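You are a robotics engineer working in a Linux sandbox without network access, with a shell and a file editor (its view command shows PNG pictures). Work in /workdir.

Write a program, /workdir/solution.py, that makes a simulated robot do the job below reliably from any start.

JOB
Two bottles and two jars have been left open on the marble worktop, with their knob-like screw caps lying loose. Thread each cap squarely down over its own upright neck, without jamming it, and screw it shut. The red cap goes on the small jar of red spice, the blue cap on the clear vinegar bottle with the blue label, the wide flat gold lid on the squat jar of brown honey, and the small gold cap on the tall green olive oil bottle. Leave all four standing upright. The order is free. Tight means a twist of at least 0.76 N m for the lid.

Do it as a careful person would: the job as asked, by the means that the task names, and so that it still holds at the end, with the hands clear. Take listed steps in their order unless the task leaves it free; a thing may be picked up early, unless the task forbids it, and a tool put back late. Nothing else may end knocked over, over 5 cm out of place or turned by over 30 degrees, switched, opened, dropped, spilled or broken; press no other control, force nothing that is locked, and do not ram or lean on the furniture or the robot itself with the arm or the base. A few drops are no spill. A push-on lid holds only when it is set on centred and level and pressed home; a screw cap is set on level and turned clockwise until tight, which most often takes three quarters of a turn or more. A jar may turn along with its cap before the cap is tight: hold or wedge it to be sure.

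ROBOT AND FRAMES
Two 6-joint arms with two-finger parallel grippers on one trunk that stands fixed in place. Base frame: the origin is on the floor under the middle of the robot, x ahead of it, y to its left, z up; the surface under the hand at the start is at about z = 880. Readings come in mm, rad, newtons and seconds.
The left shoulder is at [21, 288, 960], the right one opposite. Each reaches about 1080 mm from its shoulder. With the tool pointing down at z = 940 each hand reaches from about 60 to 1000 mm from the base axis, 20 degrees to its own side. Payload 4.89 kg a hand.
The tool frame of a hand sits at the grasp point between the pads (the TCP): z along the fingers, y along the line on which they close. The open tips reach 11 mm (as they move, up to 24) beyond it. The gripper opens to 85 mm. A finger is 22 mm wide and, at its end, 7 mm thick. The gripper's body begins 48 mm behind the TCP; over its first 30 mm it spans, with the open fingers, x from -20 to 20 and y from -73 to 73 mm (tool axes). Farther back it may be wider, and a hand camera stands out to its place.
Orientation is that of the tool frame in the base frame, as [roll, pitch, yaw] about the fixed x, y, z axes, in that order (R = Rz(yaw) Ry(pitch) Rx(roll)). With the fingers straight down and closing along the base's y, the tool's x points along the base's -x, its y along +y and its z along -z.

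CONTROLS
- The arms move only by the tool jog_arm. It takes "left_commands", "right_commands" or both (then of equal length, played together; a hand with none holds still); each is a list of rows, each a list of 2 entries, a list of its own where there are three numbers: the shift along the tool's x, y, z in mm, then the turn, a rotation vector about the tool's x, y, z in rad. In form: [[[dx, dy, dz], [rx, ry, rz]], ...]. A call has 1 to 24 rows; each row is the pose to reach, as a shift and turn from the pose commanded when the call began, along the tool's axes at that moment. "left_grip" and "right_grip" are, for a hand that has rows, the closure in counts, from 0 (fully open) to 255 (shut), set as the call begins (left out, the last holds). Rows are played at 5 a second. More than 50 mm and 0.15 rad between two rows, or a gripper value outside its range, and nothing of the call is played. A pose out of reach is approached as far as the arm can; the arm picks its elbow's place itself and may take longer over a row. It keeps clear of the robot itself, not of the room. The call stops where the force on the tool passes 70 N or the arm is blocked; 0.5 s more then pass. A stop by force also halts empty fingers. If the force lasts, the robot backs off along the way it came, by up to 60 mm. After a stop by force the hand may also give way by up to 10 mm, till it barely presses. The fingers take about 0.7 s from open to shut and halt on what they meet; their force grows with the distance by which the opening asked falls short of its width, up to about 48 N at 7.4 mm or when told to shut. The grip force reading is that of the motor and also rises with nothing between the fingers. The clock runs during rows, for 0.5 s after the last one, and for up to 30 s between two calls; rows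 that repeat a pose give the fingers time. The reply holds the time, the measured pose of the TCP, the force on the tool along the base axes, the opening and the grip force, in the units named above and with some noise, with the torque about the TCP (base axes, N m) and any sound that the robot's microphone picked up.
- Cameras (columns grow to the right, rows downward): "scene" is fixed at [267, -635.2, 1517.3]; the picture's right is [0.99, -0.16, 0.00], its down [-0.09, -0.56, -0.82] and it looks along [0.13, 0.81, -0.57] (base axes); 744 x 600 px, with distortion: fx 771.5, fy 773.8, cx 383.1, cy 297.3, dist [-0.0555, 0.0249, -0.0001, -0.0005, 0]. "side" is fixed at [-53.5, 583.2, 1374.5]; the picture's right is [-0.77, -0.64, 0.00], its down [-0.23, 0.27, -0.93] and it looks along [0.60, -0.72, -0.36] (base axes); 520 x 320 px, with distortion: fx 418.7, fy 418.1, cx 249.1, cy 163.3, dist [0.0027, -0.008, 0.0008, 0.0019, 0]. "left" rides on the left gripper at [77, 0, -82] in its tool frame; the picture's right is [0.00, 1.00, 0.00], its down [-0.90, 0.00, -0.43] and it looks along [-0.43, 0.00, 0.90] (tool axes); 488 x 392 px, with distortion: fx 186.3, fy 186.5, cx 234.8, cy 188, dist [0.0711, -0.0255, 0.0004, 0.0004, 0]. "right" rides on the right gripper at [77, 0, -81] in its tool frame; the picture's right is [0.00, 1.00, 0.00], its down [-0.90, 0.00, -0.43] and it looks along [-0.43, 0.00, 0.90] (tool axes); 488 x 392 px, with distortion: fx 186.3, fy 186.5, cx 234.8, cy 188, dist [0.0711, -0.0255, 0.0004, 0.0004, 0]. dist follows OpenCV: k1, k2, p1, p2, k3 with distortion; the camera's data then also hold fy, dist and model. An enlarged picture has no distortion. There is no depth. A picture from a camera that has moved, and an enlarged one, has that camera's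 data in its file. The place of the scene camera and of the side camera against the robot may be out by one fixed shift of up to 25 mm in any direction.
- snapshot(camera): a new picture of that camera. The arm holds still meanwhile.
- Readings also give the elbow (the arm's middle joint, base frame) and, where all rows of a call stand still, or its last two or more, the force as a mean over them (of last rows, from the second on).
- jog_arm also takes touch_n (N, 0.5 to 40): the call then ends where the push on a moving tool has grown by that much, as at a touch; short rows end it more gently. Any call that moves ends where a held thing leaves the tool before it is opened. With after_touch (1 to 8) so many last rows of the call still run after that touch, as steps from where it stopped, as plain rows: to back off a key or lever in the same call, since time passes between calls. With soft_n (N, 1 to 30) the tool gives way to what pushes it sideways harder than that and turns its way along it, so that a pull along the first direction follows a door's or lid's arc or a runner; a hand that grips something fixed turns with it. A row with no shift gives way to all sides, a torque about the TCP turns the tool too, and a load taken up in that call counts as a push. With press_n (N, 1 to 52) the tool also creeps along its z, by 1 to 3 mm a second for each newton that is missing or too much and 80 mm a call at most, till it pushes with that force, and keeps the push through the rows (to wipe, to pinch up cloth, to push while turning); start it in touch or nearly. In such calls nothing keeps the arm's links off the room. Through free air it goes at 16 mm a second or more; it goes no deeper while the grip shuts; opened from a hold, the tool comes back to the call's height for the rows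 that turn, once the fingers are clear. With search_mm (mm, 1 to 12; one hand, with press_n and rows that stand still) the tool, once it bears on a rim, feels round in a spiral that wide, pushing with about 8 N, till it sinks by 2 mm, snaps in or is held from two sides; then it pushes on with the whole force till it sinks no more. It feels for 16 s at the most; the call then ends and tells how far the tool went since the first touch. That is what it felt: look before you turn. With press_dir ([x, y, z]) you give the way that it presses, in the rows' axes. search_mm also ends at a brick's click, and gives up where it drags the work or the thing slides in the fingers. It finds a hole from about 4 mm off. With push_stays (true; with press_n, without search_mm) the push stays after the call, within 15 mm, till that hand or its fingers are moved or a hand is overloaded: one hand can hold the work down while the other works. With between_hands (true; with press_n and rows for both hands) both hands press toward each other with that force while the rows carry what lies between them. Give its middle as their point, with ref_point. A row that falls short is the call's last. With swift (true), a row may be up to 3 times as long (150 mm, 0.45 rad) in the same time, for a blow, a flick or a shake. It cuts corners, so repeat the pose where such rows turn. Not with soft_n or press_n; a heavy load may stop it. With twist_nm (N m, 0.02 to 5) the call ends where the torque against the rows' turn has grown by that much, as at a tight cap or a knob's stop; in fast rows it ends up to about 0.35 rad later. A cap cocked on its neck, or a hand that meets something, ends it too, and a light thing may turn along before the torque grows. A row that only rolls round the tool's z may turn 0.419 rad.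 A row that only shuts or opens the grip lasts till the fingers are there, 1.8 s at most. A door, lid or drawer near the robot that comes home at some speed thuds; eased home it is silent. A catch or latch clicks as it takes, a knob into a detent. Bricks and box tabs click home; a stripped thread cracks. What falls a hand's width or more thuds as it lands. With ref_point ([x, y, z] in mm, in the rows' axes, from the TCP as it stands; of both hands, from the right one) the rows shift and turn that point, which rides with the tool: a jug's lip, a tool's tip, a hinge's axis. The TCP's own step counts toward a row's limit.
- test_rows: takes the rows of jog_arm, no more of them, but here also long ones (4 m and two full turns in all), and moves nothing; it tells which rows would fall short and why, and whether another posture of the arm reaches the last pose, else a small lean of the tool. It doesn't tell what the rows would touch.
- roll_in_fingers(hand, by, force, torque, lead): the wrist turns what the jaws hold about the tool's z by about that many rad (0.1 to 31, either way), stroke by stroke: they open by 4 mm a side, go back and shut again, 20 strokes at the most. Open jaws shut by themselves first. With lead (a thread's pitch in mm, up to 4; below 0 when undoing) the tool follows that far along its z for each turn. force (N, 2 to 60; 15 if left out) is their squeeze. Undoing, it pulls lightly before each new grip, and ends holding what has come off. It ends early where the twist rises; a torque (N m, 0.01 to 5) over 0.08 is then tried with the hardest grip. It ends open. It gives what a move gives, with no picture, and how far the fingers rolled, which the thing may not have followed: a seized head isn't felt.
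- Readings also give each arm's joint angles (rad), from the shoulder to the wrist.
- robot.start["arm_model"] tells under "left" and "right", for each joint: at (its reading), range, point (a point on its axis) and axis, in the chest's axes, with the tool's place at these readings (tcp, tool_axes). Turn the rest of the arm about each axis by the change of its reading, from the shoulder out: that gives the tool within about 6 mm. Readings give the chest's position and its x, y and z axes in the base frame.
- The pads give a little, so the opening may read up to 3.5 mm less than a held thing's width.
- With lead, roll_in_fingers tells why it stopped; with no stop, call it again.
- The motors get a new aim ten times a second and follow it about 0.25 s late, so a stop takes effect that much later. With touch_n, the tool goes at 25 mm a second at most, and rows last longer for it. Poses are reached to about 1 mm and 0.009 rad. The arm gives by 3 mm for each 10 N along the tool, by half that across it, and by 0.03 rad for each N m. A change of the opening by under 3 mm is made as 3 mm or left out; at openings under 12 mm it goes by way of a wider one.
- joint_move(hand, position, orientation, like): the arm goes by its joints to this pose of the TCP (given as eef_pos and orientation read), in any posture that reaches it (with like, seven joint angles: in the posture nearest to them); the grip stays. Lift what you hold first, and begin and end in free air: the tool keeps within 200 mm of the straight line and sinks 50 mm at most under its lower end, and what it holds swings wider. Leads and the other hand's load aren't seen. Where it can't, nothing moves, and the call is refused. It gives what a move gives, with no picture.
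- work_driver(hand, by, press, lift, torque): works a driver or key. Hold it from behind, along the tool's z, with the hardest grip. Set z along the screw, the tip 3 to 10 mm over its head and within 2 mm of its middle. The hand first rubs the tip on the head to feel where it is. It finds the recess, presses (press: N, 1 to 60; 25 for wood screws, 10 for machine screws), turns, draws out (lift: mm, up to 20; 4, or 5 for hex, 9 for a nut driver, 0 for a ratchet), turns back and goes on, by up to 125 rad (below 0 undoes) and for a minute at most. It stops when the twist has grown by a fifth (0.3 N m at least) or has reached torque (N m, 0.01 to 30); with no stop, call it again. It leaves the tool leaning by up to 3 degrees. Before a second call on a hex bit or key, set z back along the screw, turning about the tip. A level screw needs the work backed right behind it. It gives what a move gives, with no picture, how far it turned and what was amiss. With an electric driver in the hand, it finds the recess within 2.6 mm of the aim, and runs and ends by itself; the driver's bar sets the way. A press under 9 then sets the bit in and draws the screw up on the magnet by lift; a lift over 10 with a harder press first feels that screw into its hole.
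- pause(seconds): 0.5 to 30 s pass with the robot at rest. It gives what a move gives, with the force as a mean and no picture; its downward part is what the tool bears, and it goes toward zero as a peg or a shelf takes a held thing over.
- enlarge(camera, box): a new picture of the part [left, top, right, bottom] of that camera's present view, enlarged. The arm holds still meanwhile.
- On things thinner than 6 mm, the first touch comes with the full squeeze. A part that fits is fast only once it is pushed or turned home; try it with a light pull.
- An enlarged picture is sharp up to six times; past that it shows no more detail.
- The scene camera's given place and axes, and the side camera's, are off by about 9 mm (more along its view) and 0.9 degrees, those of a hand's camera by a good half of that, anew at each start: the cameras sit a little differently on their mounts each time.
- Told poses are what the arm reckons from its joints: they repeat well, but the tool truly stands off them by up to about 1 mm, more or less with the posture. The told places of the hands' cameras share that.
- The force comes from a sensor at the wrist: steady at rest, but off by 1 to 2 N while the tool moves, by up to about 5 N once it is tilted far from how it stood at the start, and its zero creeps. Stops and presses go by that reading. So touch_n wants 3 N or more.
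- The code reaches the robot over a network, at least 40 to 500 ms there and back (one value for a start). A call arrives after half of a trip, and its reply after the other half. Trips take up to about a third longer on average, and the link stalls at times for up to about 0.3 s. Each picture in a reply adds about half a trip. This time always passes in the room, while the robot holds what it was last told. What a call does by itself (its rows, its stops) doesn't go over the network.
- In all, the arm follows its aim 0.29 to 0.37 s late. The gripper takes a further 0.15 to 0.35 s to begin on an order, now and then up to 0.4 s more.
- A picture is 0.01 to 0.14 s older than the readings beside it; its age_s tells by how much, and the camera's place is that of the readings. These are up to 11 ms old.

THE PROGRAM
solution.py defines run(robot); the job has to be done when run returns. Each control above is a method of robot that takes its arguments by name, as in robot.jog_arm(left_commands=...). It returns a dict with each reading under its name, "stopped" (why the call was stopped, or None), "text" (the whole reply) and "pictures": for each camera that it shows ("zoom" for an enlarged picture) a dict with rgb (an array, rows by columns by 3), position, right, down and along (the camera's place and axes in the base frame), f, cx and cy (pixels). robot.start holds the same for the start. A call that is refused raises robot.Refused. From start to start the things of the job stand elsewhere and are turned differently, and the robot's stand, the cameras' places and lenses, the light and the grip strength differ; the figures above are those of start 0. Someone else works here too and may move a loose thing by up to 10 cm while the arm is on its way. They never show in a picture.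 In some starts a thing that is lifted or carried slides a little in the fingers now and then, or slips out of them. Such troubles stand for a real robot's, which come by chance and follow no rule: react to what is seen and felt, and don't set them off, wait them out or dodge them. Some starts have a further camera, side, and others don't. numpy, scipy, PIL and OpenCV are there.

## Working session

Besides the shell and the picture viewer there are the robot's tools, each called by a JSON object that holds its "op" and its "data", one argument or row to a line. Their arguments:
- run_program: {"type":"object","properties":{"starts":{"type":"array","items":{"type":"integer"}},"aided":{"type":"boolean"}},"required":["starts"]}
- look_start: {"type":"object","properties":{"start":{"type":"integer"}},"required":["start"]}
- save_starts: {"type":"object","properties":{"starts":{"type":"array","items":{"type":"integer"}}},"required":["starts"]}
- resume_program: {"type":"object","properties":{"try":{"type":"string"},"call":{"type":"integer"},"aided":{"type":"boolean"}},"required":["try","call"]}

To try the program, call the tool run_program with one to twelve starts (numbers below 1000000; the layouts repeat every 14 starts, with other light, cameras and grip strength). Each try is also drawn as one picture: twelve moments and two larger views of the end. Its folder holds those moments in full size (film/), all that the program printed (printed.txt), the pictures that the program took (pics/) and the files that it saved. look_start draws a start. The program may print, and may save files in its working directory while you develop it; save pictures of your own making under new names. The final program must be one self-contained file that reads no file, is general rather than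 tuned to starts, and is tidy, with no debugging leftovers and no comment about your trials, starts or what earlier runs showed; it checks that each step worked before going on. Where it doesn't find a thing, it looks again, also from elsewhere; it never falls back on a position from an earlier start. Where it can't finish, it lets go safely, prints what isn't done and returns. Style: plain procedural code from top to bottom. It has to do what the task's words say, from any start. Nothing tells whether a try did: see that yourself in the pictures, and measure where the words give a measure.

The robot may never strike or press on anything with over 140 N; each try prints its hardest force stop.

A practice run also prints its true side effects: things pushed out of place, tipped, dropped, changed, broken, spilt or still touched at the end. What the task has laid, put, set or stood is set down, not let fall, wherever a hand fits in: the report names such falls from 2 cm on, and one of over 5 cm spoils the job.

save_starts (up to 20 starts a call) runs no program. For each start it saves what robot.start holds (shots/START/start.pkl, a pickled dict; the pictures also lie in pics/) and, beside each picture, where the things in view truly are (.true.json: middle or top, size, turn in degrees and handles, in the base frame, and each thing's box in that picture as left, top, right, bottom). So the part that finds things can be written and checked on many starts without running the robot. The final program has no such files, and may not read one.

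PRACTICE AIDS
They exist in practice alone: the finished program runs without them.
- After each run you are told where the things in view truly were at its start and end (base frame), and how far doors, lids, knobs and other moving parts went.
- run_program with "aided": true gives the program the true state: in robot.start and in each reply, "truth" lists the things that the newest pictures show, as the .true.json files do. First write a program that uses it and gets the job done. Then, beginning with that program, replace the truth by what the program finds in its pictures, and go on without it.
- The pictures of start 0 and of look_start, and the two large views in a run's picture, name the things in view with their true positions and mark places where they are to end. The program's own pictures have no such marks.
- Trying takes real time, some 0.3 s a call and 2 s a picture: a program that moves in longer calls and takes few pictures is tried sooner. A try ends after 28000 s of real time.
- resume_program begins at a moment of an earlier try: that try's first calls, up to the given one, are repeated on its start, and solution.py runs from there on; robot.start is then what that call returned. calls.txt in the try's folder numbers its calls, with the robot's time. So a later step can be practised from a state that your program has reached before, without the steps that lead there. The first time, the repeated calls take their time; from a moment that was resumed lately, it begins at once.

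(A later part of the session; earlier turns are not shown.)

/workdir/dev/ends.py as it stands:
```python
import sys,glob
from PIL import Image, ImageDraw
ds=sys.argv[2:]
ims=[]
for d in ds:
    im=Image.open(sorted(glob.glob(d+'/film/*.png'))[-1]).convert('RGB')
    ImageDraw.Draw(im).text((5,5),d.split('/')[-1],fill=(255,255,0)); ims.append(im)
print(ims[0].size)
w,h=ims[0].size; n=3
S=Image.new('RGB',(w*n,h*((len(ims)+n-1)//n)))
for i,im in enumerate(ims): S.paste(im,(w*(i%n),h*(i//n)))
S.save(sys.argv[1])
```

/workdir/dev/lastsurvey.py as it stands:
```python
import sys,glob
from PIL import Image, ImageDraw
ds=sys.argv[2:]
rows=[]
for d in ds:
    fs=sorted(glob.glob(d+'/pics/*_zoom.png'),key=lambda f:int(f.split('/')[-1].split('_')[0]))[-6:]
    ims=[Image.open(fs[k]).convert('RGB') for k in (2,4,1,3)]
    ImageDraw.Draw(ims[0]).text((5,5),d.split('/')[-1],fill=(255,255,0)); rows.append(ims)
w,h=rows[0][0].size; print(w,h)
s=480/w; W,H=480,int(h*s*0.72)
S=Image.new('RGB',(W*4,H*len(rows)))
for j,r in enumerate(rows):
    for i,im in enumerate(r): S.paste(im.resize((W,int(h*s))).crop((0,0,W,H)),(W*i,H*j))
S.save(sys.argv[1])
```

{"op": "run_program", "data": {
  "starts": [50,51,52,53,54,55,56,57,59,60,61,62]
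}}

```text
start 50: the program ran to its end; ended at 952 s after 474 calls; force stops 0; side effects: none; picture: runs/039_start50/film.png
truly, at the start (base frame, mm): spice jar middle [417.0, -205.0, 930.0], turned -116.0 degrees; honey jar middle [437.0, -57.0, 928.0], turned 104.0 degrees; bottle of white vinegar middle [416.0, -394.0, 996.0], turned 152.0 degrees; olive oil bottle middle [481.0, 121.0, 1024.0], turned 143.0 degrees; lid middle [330.0, 50.0, 887.0], turned 90.0 degrees; lid middle [320.0, -60.0, 889.0], turned 90.0 degrees; lid middle [330.0, 170.0, 890.0], turned 90.0 degrees; lid middle [320.0, -200.0, 889.0], turned 90.0 degrees; glass scraps bowl middle [610.0, 155.0, 913.0], turned 90.0 degrees
truly, at the end (base frame, mm): spice jar middle [416.0, -205.0, 930.0], turned -136.0 degrees; honey jar middle [436.0, -57.0, 928.0], turned 102.0 degrees; bottle of white vinegar middle [416.0, -395.0, 996.0], turned 151.0 degrees; olive oil bottle middle [481.0, 121.0, 1024.0], turned 141.0 degrees; lid middle [416.0, -395.0, 1107.0], turned 142.0 degrees; salt mill top middle [560.0, -610.0, 1009.0], turned to 0.0 degrees (shut 0.0, open 360.0); pepper mill top middle [550.0, -690.0, 1009.0], turned to 0.0 degrees (shut 0.0, open 360.0); salt mill middle [560.0, -610.0, 934.0], turned 90.0 degrees
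truly, parts that move: dial turns from 0 (shut) to 355 (open) degrees: 0 at the start, 0 to 0 on the way, 0 at the end; garlic press lever turns from 0 (shut) to 140 (open) degrees: -0 at the start, -0 to -0 on the way, -0 at the end; salt mill top turns from 0 (shut) to 360 (open) degrees: 0 at the start, 0 to 0 on the way, 0 at the end; pepper mill top turns from 0 (shut) to 360 (open) degrees: 0 at the start, 0 to 0 on the way, 0 at the end
The blue cap is tight on the vinegar bottle, with a twist of 0.82 N m.
The red cap is tight on the spice jar, with a twist of 0.82 N m.
The small gold cap is tight on the oil bottle, with a twist of 0.82 N m.
The gold lid is tight on the honey jar, with a twist of 1.10 N m.

start 51: the program ran to its end; ended at 995 s after 489 calls; force stops 0; side effects: none; picture: runs/039_start51/film.png
truly, at the start (base frame, mm): spice jar middle [437.0, -4.0, 930.0], turned -49.0 degrees; honey jar middle [504.0, 150.0, 928.0], turned 84.0 degrees; bottle of white vinegar middle [471.0, -332.0, 996.0], turned -178.0 degrees; olive oil bottle middle [470.0, 273.0, 1024.0], turned 108.0 degrees; lid middle [380.0, 220.0, 890.0], turned 90.0 degrees; lid middle [380.0, 100.0, 887.0], turned 90.0 degrees
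truly, at the end (base frame, mm): spice jar middle [436.0, -5.0, 930.0], turned -66.0 degrees; honey jar middle [504.0, 149.0, 928.0], turned 74.0 degrees; bottle of white vinegar middle [470.0, -331.0, 996.0], turned 174.0 degrees; olive oil bottle middle [470.0, 272.0, 1024.0], turned 106.0 degrees; lid middle [470.0, -331.0, 1107.0], turned 135.0 degrees; lid middle [470.0, 272.0, 1161.0], turned -177.0 degrees; salt mill top middle [610.0, -560.0, 1009.0], turned to 0.0 degrees (shut 0.0, open 360.0); pepper mill top middle [600.0, -640.0, 1009.0], turned to 0.0 degrees (shut 0.0, open 360.0)
truly, parts that move: dial turns from 0 (shut) to 355 (open) degrees: 0 at the start, 0 to 0 on the way, 0 at the end; salt mill top turns from 0 (shut) to 360 (open) degrees: 0 at the start, 0 to 0 on the way, 0 at the end; pepper mill top turns from 0 (shut) to 360 (open) degrees: 0 at the start, 0 to 0 on the way, 0 at the end
The blue cap is tight on the vinegar bottle, with a twist of 0.82 N m.
The red cap is tight on the spice jar, with a twist of 0.82 N m.
The small gold cap is tight on the oil bottle, with a twist of 0.82 N m.
The gold lid is tight on the honey jar, with a twist of 1.10 N m.

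start 52: the program ran to its end; ended at 990 s after 523 calls; force stops 0; side effects: none; picture: runs/039_start52/film.png
truly, at the start (base frame, mm): spice jar middle [375.0, -76.0, 930.0], turned 163.0 degrees; honey jar middle [469.0, 72.0, 928.0], turned 107.0 degrees; bottle of white vinegar middle [404.0, -204.0, 996.0], turned 110.0 degrees; olive oil bottle middle [457.0, 187.0, 1024.0], turned -175.0 degrees; lid middle [330.0, 220.0, 890.0], turned 90.0 degrees; glass scraps bowl middle [610.0, 205.0, 913.0], turned 90.0 degrees; lid middle [330.0, 100.0, 887.0], turned 90.0 degrees; lid middle [320.0, -150.0, 889.0], turned 90.0 degrees; lid middle [320.0, -10.0, 889.0], turned 90.0 degrees
truly, at the end (base frame, mm): spice jar middle [373.0, -78.0, 930.0], turned 154.0 degrees; honey jar middle [470.0, 72.0, 928.0], turned 106.0 degrees; bottle of white vinegar middle [404.0, -206.0, 996.0], turned 104.0 degrees; olive oil bottle middle [443.0, 226.0, 1024.0], turned -174.0 degrees; lid middle [443.0, 226.0, 1161.0], turned 172.0 degrees; salt mill top middle [560.0, -560.0, 1009.0], turned to 0.0 degrees (shut 0.0, open 360.0); pepper mill top middle [550.0, -640.0, 1009.0], turned to 0.0 degrees (shut 0.0, open 360.0); lid middle [404.0, -206.0, 1107.0], turned 162.0 degrees; salt mill middle [560.0, -560.0, 934.0], turned 90.0 degrees; pepper mill middle [550.0, -640.0, 934.0], turned 90.0 degrees
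truly, parts that move: dial turns from 0 (shut) to 355 (open) degrees: 0 at the start, 0 to 0 on the way, 0 at the end; garlic press lever turns from 0 (shut) to 140 (open) degrees: -0 at the start, -0 to -0 on the way, -0 at the end; salt mill top turns from 0 (shut) to 360 (open) degrees: 0 at the start, 0 to 0 on the way, 0 at the end; pepper mill top turns from 0 (shut) to 360 (open) degrees: 0 at the start, 0 to 0 on the way, 0 at the end
The blue cap is tight on the vinegar bottle, with a twist of 0.82 N m.
The red cap is tight on the spice jar, with a twist of 0.82 N m.
The small gold cap is tight on the oil bottle, with a twist of 0.79 N m.
The gold lid is tight on the honey jar, with a twist of 1.10 N m.

start 53: the program ran to its end; ended at 903 s after 502 calls; force stops 0; side effects: none; picture: runs/039_start53/film.png
truly, at the start (base frame, mm): spice jar middle [316.0, -121.0, 930.0], turned -16.0 degrees; honey jar middle [442.0, 59.0, 928.0], turned -61.0 degrees; bottle of white vinegar middle [326.0, -394.0, 996.0], turned 157.0 degrees; olive oil bottle middle [422.0, 203.0, 1024.0], turned 161.0 degrees; lid middle [330.0, 50.0, 887.0], turned 90.0 degrees; lid middle [330.0, 170.0, 890.0], turned 90.0 degrees; lid middle [320.0, -60.0, 889.0], turned 90.0 degrees; glass scraps bowl middle [610.0, 155.0, 913.0], turned 90.0 degrees
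truly, at the end (base frame, mm): spice jar middle [316.0, -123.0, 930.0], turned -18.0 degrees; honey jar middle [442.0, 60.0, 928.0], turned -61.0 degrees; bottle of white vinegar middle [324.0, -394.0, 996.0], turned 154.0 degrees; olive oil bottle middle [420.0, 202.0, 1024.0], turned 159.0 degrees; lid middle [324.0, -394.0, 1107.0], turned 130.0 degrees; salt mill top middle [560.0, -610.0, 1009.0], turned to 0.0 degrees (shut 0.0, open 360.0); lid middle [420.0, 202.0, 1161.0], turned -168.0 degrees; pepper mill top middle [550.0, -690.0, 1009.0], turned to 0.0 degrees (shut 0.0, open 360.0); salt mill middle [560.0, -610.0, 934.0], turned 90.0 degrees
truly, parts that move: dial turns from 0 (shut) to 355 (open) degrees: 0 at the start, 0 to 0 on the way, 0 at the end; garlic press lever turns from 0 (shut) to 140 (open) degrees: -0 at the start, -0 to -0 on the way, -0 at the end; salt mill top turns from 0 (shut) to 360 (open) degrees: 0 at the start, 0 to 0 on the way, 0 at the end; pepper mill top turns from 0 (shut) to 360 (open) degrees: 0 at the start, 0 to 0 on the way, 0 at the end
The blue cap is tight on the vinegar bottle, with a twist of 0.82 N m.
The red cap is tight on the spice jar, with a twist of 0.82 N m.
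The small gold cap is tight on the oil bottle, with a twist of 0.82 N m.
The gold lid is tight on the honey jar, with a twist of 1.10 N m.

start 54: the program ran to its end; ended at 951 s after 505 calls; force stops 0; side effects: none; picture: runs/039_start54/film.png
truly, at the start (base frame, mm): spice jar middle [397.0, -49.0, 930.0], turned -150.0 degrees; honey jar middle [479.0, 134.0, 928.0], turned -102.0 degrees; bottle of white vinegar middle [500.0, -59.0, 996.0], turned -126.0 degrees; olive oil bottle middle [434.0, 267.0, 1024.0], turned 168.0 degrees; lid middle [330.0, 220.0, 890.0], turned 90.0 degrees; lid middle [330.0, 100.0, 887.0], turned 90.0 degrees; glass scraps bowl middle [610.0, 205.0, 913.0], turned 90.0 degrees; lid middle [320.0, -150.0, 889.0], turned 90.0 degrees; lid middle [320.0, -10.0, 889.0], turned 90.0 degrees
truly, at the end (base frame, mm): spice jar middle [398.0, -50.0, 930.0], turned -156.0 degrees; honey jar middle [478.0, 133.0, 928.0], turned -106.0 degrees; bottle of white vinegar middle [498.0, -59.0, 996.0], turned -128.0 degrees; olive oil bottle middle [435.0, 268.0, 1024.0], turned 166.0 degrees; lid middle [435.0, 268.0, 1161.0], turned -163.0 degrees; salt mill top middle [560.0, -560.0, 1009.0], turned to 0.0 degrees (shut 0.0, open 360.0); pepper mill top middle [550.0, -640.0, 1009.0], turned to 0.0 degrees (shut 0.0, open 360.0); salt mill middle [560.0, -560.0, 934.0], turned 90.0 degrees; pepper mill middle [550.0, -640.0, 934.0], turned 90.0 degrees
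truly, parts that move: dial turns from 0 (shut) to 355 (open) degrees: 0 at the start, 0 to 0 on the way, 0 at the end; garlic press lever turns from 0 (shut) to 140 (open) degrees: -0 at the start, -0 to -0 on the way, -0 at the end; salt mill top turns from 0 (shut) to 360 (open) degrees: 0 at the start, 0 to 0 on the way, 0 at the end; pepper mill top turns from 0 (shut) to 360 (open) degrees: 0 at the start, 0 to 0 on the way, 0 at the end
The blue cap is tight on the vinegar bottle, with a twist of 0.82 N m.
The red cap is tight on the spice jar, with a twist of 0.82 N m.
The small gold cap is tight on the oil bottle, with a twist of 0.82 N m.
The gold lid is tight on the honey jar, with a twist of 1.10 N m.

start 55: the program ran to its end; ended at 1011 s after 487 calls; force stops 0; side effects: none; picture: runs/039_start55/film.png
truly, at the start (base frame, mm): spice jar middle [305.0, -86.0, 930.0], turned -77.0 degrees; honey jar middle [446.0, -30.0, 928.0], turned 62.0 degrees; bottle of white vinegar middle [422.0, -285.0, 996.0], turned -104.0 degrees; olive oil bottle middle [444.0, 114.0, 1024.0], turned -81.0 degrees; lid middle [330.0, 220.0, 890.0], turned 90.0 degrees; lid middle [330.0, 100.0, 887.0], turned 90.0 degrees; lid middle [320.0, -10.0, 889.0], turned 90.0 degrees
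truly, at the end (base frame, mm): spice jar middle [306.0, -88.0, 930.0], turned -85.0 degrees; honey jar middle [446.0, -30.0, 928.0], turned 60.0 degrees; bottle of white vinegar middle [421.0, -285.0, 996.0], turned -106.0 degrees; olive oil bottle middle [445.0, 115.0, 1024.0], turned -82.0 degrees; lid middle [421.0, -285.0, 1107.0], turned 161.0 degrees; salt mill top middle [560.0, -560.0, 1009.0], turned to 0.0 degrees (shut 0.0, open 360.0); pepper mill top middle [550.0, -640.0, 1009.0], turned to 0.0 degrees (shut 0.0, open 360.0); salt mill middle [560.0, -560.0, 934.0], turned 90.0 degrees; pepper mill middle [550.0, -640.0, 934.0], turned 90.0 degrees
truly, parts that move: dial turns from 0 (shut) to 355 (open) degrees: 0 at the start, 0 to 0 on the way, 0 at the end; garlic press lever turns from 0 (shut) to 140 (open) degrees: -0 at the start, -0 to -0 on the way, -0 at the end; salt mill top turns from 0 (shut) to 360 (open) degrees: 0 at the start, 0 to 0 on the way, 0 at the end; pepper mill top turns from 0 (shut) to 360 (open) degrees: 0 at the start, 0 to 0 on the way, 0 at the end
The blue cap is tight on the vinegar bottle, with a twist of 0.82 N m.
The red cap is tight on the spice jar, with a twist of 0.82 N m.
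The small gold cap is tight on the oil bottle, with a twist of 0.82 N m.
The gold lid is tight on the honey jar, with a twist of 1.10 N m.

start 56: the program ran to its end; ended at 1171 s after 513 calls; force stops 0; side effects: none; picture: runs/039_start56/film.png
truly, at the start (base frame, mm): spice jar middle [447.0, -11.0, 930.0], turned 131.0 degrees; honey jar middle [536.0, 95.0, 928.0], turned -90.0 degrees; bottle of white vinegar middle [492.0, -223.0, 996.0], turned 58.0 degrees; olive oil bottle middle [522.0, 183.0, 1024.0], turned -110.0 degrees; lid middle [380.0, 270.0, 890.0], turned 90.0 degrees; lid middle [370.0, -100.0, 889.0], turned 90.0 degrees; lid middle [380.0, 150.0, 887.0], turned 90.0 degrees; lid middle [370.0, 40.0, 889.0], turned 90.0 degrees; glass scraps bowl middle [660.0, 255.0, 913.0], turned 90.0 degrees
truly, at the end (base frame, mm): spice jar middle [446.0, -12.0, 930.0], turned 124.0 degrees; honey jar middle [535.0, 95.0, 928.0], turned -92.0 degrees; bottle of white vinegar middle [491.0, -224.0, 996.0], turned 57.0 degrees; olive oil bottle middle [509.0, 222.0, 1024.0], turned -111.0 degrees; lid middle [509.0, 222.0, 1161.0], turned 178.0 degrees; pepper mill top middle [600.0, -590.0, 1009.0], turned to 0.0 degrees (shut 0.0, open 360.0); salt mill top middle [610.0, -510.0, 1009.0], turned to 0.0 degrees (shut 0.0, open 360.0); lid middle [491.0, -224.0, 1107.0], turned 155.0 degrees
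truly, parts that move: salt mill top turns from 0 (shut) to 360 (open) degrees: 0 at the start, 0 to 0 on the way, 0 at the end; dial turns from 0 (shut) to 355 (open) degrees: 0 at the start, 0 to 0 on the way, 0 at the end; pepper mill top turns from 0 (shut) to 360 (open) degrees: 0 at the start, 0 to 0 on the way, 0 at the end; garlic press lever turns from 0 (shut) to 140 (open) degrees: -0 at the start, -0 to -0 on the way, -0 at the end
The blue cap is tight on the vinegar bottle, with a twist of 0.82 N m.
The red cap is tight on the spice jar, with a twist of 0.82 N m.
The small gold cap is tight on the oil bottle, with a twist of 0.82 N m.
The gold lid is tight on the honey jar, with a twist of 1.10 N m.

start 57: the program ran to its end; ended at 987 s after 478 calls; force stops 0; side effects: none; picture: runs/039_start57/film.png
truly, at the start (base frame, mm): spice jar middle [459.0, -149.0, 930.0], turned 146.0 degrees; honey jar middle [511.0, -24.0, 928.0], turned 99.0 degrees; bottle of white vinegar middle [521.0, -358.0, 996.0], turned -21.0 degrees; olive oil bottle middle [529.0, 199.0, 1024.0], turned -112.0 degrees; lid middle [380.0, 170.0, 890.0], turned 90.0 degrees; lid middle [380.0, 50.0, 887.0], turned 90.0 degrees; lid middle [370.0, -200.0, 889.0], turned 90.0 degrees; lid middle [370.0, -60.0, 889.0], turned 90.0 degrees
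truly, at the end (base frame, mm): spice jar middle [460.0, -151.0, 930.0], turned 143.0 degrees; honey jar middle [511.0, -25.0, 928.0], turned 96.0 degrees; bottle of white vinegar middle [520.0, -357.0, 996.0], turned -26.0 degrees; olive oil bottle middle [528.0, 198.0, 1024.0], turned -114.0 degrees; lid middle [520.0, -357.0, 1107.0], turned 151.0 degrees; salt mill top middle [610.0, -610.0, 1009.0], turned to 0.0 degrees (shut 0.0, open 360.0); lid middle [528.0, 198.0, 1161.0], turned -173.0 degrees; pepper mill top middle [600.0, -690.0, 1009.0], turned to 0.0 degrees (shut 0.0, open 360.0)
truly, parts that move: dial turns from 0 (shut) to 355 (open) degrees: 0 at the start, 0 to 0 on the way, 0 at the end; salt mill top turns from 0 (shut) to 360 (open) degrees: 0 at the start, 0 to 0 on the way, 0 at the end; pepper mill top turns from 0 (shut) to 360 (open) degrees: 0 at the start, 0 to 0 on the way, 0 at the end; garlic press lever turns from 0 (shut) to 140 (open) degrees: -0 at the start, -0 to -0 on the way, -0 at the end; kitchen scale tare button slides from 0 (shut) to 2 (open) mm: -0 at the start, -0 to -0 on the way, -0 at the end
The blue cap is tight on the vinegar bottle, with a twist of 0.82 N m.
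The red cap is tight on the spice jar, with a twist of 0.82 N m.
The small gold cap is tight on the oil bottle, with a twist of 0.82 N m.
The gold lid is tight on the honey jar, with a twist of 1.10 N m.

start 59: the program ran to its end; ended at 1033 s after 489 calls; force stops 0; side effects: none; picture: runs/039_start59/film.png
truly, at the start (base frame, mm): spice jar middle [499.0, -87.0, 930.0], turned 11.0 degrees; honey jar middle [513.0, 16.0, 928.0], turned 170.0 degrees; bottle of white vinegar middle [448.0, -413.0, 996.0], turned -90.0 degrees; olive oil bottle middle [526.0, 219.0, 1024.0], turned 105.0 degrees; lid middle [380.0, 170.0, 890.0], turned 90.0 degrees; lid middle [380.0, 50.0, 887.0], turned 90.0 degrees; lid middle [370.0, -60.0, 889.0], turned 90.0 degrees; lid middle [370.0, -200.0, 889.0], turned 90.0 degrees
truly, at the end (base frame, mm): spice jar middle [497.0, -87.0, 930.0], turned -6.0 degrees; honey jar middle [513.0, 16.0, 928.0], turned 173.0 degrees; bottle of white vinegar middle [445.0, -412.0, 996.0], turned -93.0 degrees; olive oil bottle middle [526.0, 221.0, 1024.0], turned 103.0 degrees; lid middle [445.0, -412.0, 1107.0], turned 144.0 degrees; lid middle [526.0, 221.0, 1161.0], turned -178.0 degrees; salt mill top middle [610.0, -610.0, 1009.0], turned to 0.0 degrees (shut 0.0, open 360.0); pepper mill top middle [600.0, -690.0, 1009.0], turned to 0.0 degrees (shut 0.0, open 360.0)
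truly, parts that move: dial turns from 0 (shut) to 355 (open) degrees: 0 at the start, 0 to 0 on the way, 0 at the end; salt mill top turns from 0 (shut) to 360 (open) degrees: 0 at the start, 0 to 0 on the way, 0 at the end; pepper mill top turns from 0 (shut) to 360 (open) degrees: 0 at the start, 0 to 0 on the way, 0 at the end; garlic press lever turns from 0 (shut) to 140 (open) degrees: -0 at the start, -0 to -0 on the way, -0 at the end
The blue cap is tight on the vinegar bottle, with a twist of 0.82 N m.
The red cap is tight on the spice jar, with a twist of 0.82 N m.
The small gold cap is tight on the oil bottle, with a twist of 0.82 N m.
The gold lid is tight on the honey jar, with a twist of 1.10 N m.

start 60: the program ran to its end; ended at 911 s after 476 calls; force stops 0; side effects: none; picture: runs/039_start60/film.png
truly, at the start (base frame, mm): spice jar middle [442.0, -123.0, 930.0], turned 27.0 degrees; honey jar middle [474.0, 6.0, 928.0], turned -170.0 degrees; bottle of white vinegar middle [449.0, -247.0, 996.0], turned 113.0 degrees; olive oil bottle middle [494.0, 206.0, 1024.0], turned 177.0 degrees; lid middle [370.0, -150.0, 889.0], turned 90.0 degrees; lid middle [370.0, -10.0, 889.0], turned 90.0 degrees; lid middle [380.0, 100.0, 887.0], turned 90.0 degrees
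truly, at the end (base frame, mm): spice jar middle [442.0, -126.0, 930.0], turned 25.0 degrees; honey jar middle [474.0, 5.0, 928.0], turned -172.0 degrees; bottle of white vinegar middle [448.0, -247.0, 996.0], turned 111.0 degrees; olive oil bottle middle [495.0, 204.0, 1024.0], turned 175.0 degrees; lid middle [448.0, -247.0, 1107.0], turned 154.0 degrees; salt mill top middle [610.0, -560.0, 1009.0], turned to 0.0 degrees (shut 0.0, open 360.0); lid middle [495.0, 204.0, 1161.0], turned 171.0 degrees; pepper mill top middle [600.0, -640.0, 1009.0], turned to 0.0 degrees (shut 0.0, open 360.0)
truly, parts that move: dial turns from 0 (shut) to 355 (open) degrees: 0 at the start, 0 to 0 on the way, 0 at the end; salt mill top turns from 0 (shut) to 360 (open) degrees: 0 at the start, 0 to 0 on the way, 0 at the end; pepper mill top turns from 0 (shut) to 360 (open) degrees: 0 at the start, 0 to 0 on the way, 0 at the end; garlic press lever turns from 0 (shut) to 140 (open) degrees: -0 at the start, -0 to -0 on the way, -0 at the end
The blue cap is tight on the vinegar bottle, with a twist of 0.82 N m.
The red cap is tight on the spice jar, with a twist of 0.82 N m.
The small gold cap is tight on the oil bottle, with a twist of 0.82 N m.
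The gold lid is tight on the honey jar, with a twist of 1.10 N m.

start 61: the program ran to its end; ended at 989 s after 490 calls; force stops 0; side effects: none; picture: runs/039_start61/film.png
truly, at the start (base frame, mm): spice jar middle [438.0, -89.0, 930.0], turned -4.0 degrees; honey jar middle [425.0, 116.0, 928.0], turned -168.0 degrees; bottle of white vinegar middle [442.0, -307.0, 996.0], turned 134.0 degrees; olive oil bottle middle [494.0, 224.0, 1024.0], turned 94.0 degrees; lid middle [320.0, -150.0, 889.0], turned 90.0 degrees; lid middle [320.0, -10.0, 889.0], turned 90.0 degrees
truly, at the end (base frame, mm): spice jar middle [438.0, -89.0, 930.0], turned -5.0 degrees; honey jar middle [423.0, 117.0, 928.0], turned -176.0 degrees; bottle of white vinegar middle [441.0, -308.0, 996.0], turned 131.0 degrees; olive oil bottle middle [492.0, 224.0, 1024.0], turned 93.0 degrees; lid middle [441.0, -308.0, 1107.0], turned 141.0 degrees; salt mill top middle [560.0, -560.0, 1009.0], turned to 0.0 degrees (shut 0.0, open 360.0); lid middle [492.0, 224.0, 1161.0], turned -172.0 degrees; pepper mill top middle [550.0, -640.0, 1009.0], turned to 0.0 degrees (shut 0.0, open 360.0); salt mill middle [560.0, -560.0, 934.0], turned 90.0 degrees; pepper mill middle [550.0, -640.0, 934.0], turned 90.0 degrees
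truly, parts that move: dial turns from 0 (shut) to 355 (open) degrees: 0 at the start, 0 to 0 on the way, 0 at the end; garlic press lever turns from 0 (shut) to 140 (open) degrees: -0 at the start, -0 to -0 on the way, -0 at the end; salt mill top turns from 0 (shut) to 360 (open) degrees: 0 at the start, 0 to 0 on the way, 0 at the end; pepper mill top turns from 0 (shut) to 360 (open) degrees: 0 at the start, 0 to 0 on the way, 0 at the end; kitchen scale tare button slides from 0 (shut) to 2 (open) mm: -0 at the start, -0 to -0 on the way, -0 at the end
The blue cap is tight on the vinegar bottle, with a twist of 0.82 N m.
The red cap is tight on the spice jar, with a twist of 0.82 N m.
The small gold cap is tight on the oil bottle, with a twist of 0.65 N m.
The gold lid is tight on the honey jar, with a twist of 1.10 N m.

start 62: the program ran to its end; ended at 1007 s after 519 calls; force stops 0; side effects: none; picture: runs/039_start62/film.png
truly, at the start (base frame, mm): spice jar middle [425.0, -143.0, 930.0], turned 20.0 degrees; honey jar middle [496.0, 22.0, 928.0], turned -7.0 degrees; bottle of white vinegar middle [411.0, -436.0, 996.0], turned 111.0 degrees; olive oil bottle middle [441.0, 154.0, 1024.0], turned 99.0 degrees; lid middle [320.0, -200.0, 889.0], turned 90.0 degrees; lid middle [330.0, 50.0, 887.0], turned 90.0 degrees; lid middle [330.0, 170.0, 890.0], turned 90.0 degrees; lid middle [320.0, -60.0, 889.0], turned 90.0 degrees
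truly, at the end (base frame, mm): spice jar middle [425.0, -143.0, 930.0], turned 20.0 degrees; honey jar middle [496.0, 21.0, 928.0], turned -9.0 degrees; bottle of white vinegar middle [410.0, -435.0, 996.0], turned 109.0 degrees; olive oil bottle middle [428.0, 194.0, 1024.0], turned 98.0 degrees; lid middle [410.0, -435.0, 1107.0], turned 127.0 degrees; salt mill top middle [560.0, -610.0, 1009.0], turned to 0.0 degrees (shut 0.0, open 360.0); lid middle [428.0, 194.0, 1161.0], turned 180.0 degrees; pepper mill top middle [550.0, -690.0, 1009.0], turned to 0.0 degrees (shut 0.0, open 360.0); salt mill middle [560.0, -610.0, 934.0], turned 90.0 degrees
truly, parts that move: dial turns from 0 (shut) to 355 (open) degrees: 0 at the start, 0 to 0 on the way, 0 at the end; garlic press lever turns from 0 (shut) to 140 (open) degrees: -0 at the start, -0 to -0 on the way, -0 at the end; salt mill top turns from 0 (shut) to 360 (open) degrees: 0 at the start, 0 to 0 on the way, 0 at the end; pepper mill top turns from 0 (shut) to 360 (open) degrees: 0 at the start, 0 to 0 on the way, 0 at the end
The blue cap is tight on the vinegar bottle, with a twist of 0.82 N m.
The red cap is tight on the spice jar, with a twist of 0.82 N m.
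The small gold cap is tight on the oil bottle, with a twist of 0.82 N m.
The gold lid is tight on the honey jar, with a twist of 1.10 N m.
```

```bash
cd /workdir; cat dev/src/[a-h]_*.py | cmp - solution.py && echo SAME; python3 -m py_compile solution.py && echo OK; wc solution.py; python3 dev/lastsurvey.py dev/m_a.png runs/039_start5[0-5]; python3 dev/lastsurvey.py dev/m_b.png runs/039_start5[6-9] runs/039_start6*; python3 dev/ends.py dev/m_e.png runs/039_*; ls -la dev/m_a.png dev/m_b.png dev/m_e.png; ls runs | tail -15
```

```text
SAME
OK
 1411  8923 69850 solution.py
488 392
488 392
(640, 400)
-rw-r--r-- 1 agent agent 4083027 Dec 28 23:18 dev/m_a.png
-rw-r--r-- 1 agent agent 4052342 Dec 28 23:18 dev/m_b.png
-rw-r--r-- 1 agent agent 2764647 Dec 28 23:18 dev/m_e.png
038_start33
038_start39
038_start9
039_start50
039_start51
039_start52
039_start53
039_start54
039_start55
039_start56
039_start57
039_start59
039_start60
039_start61
039_start62
```

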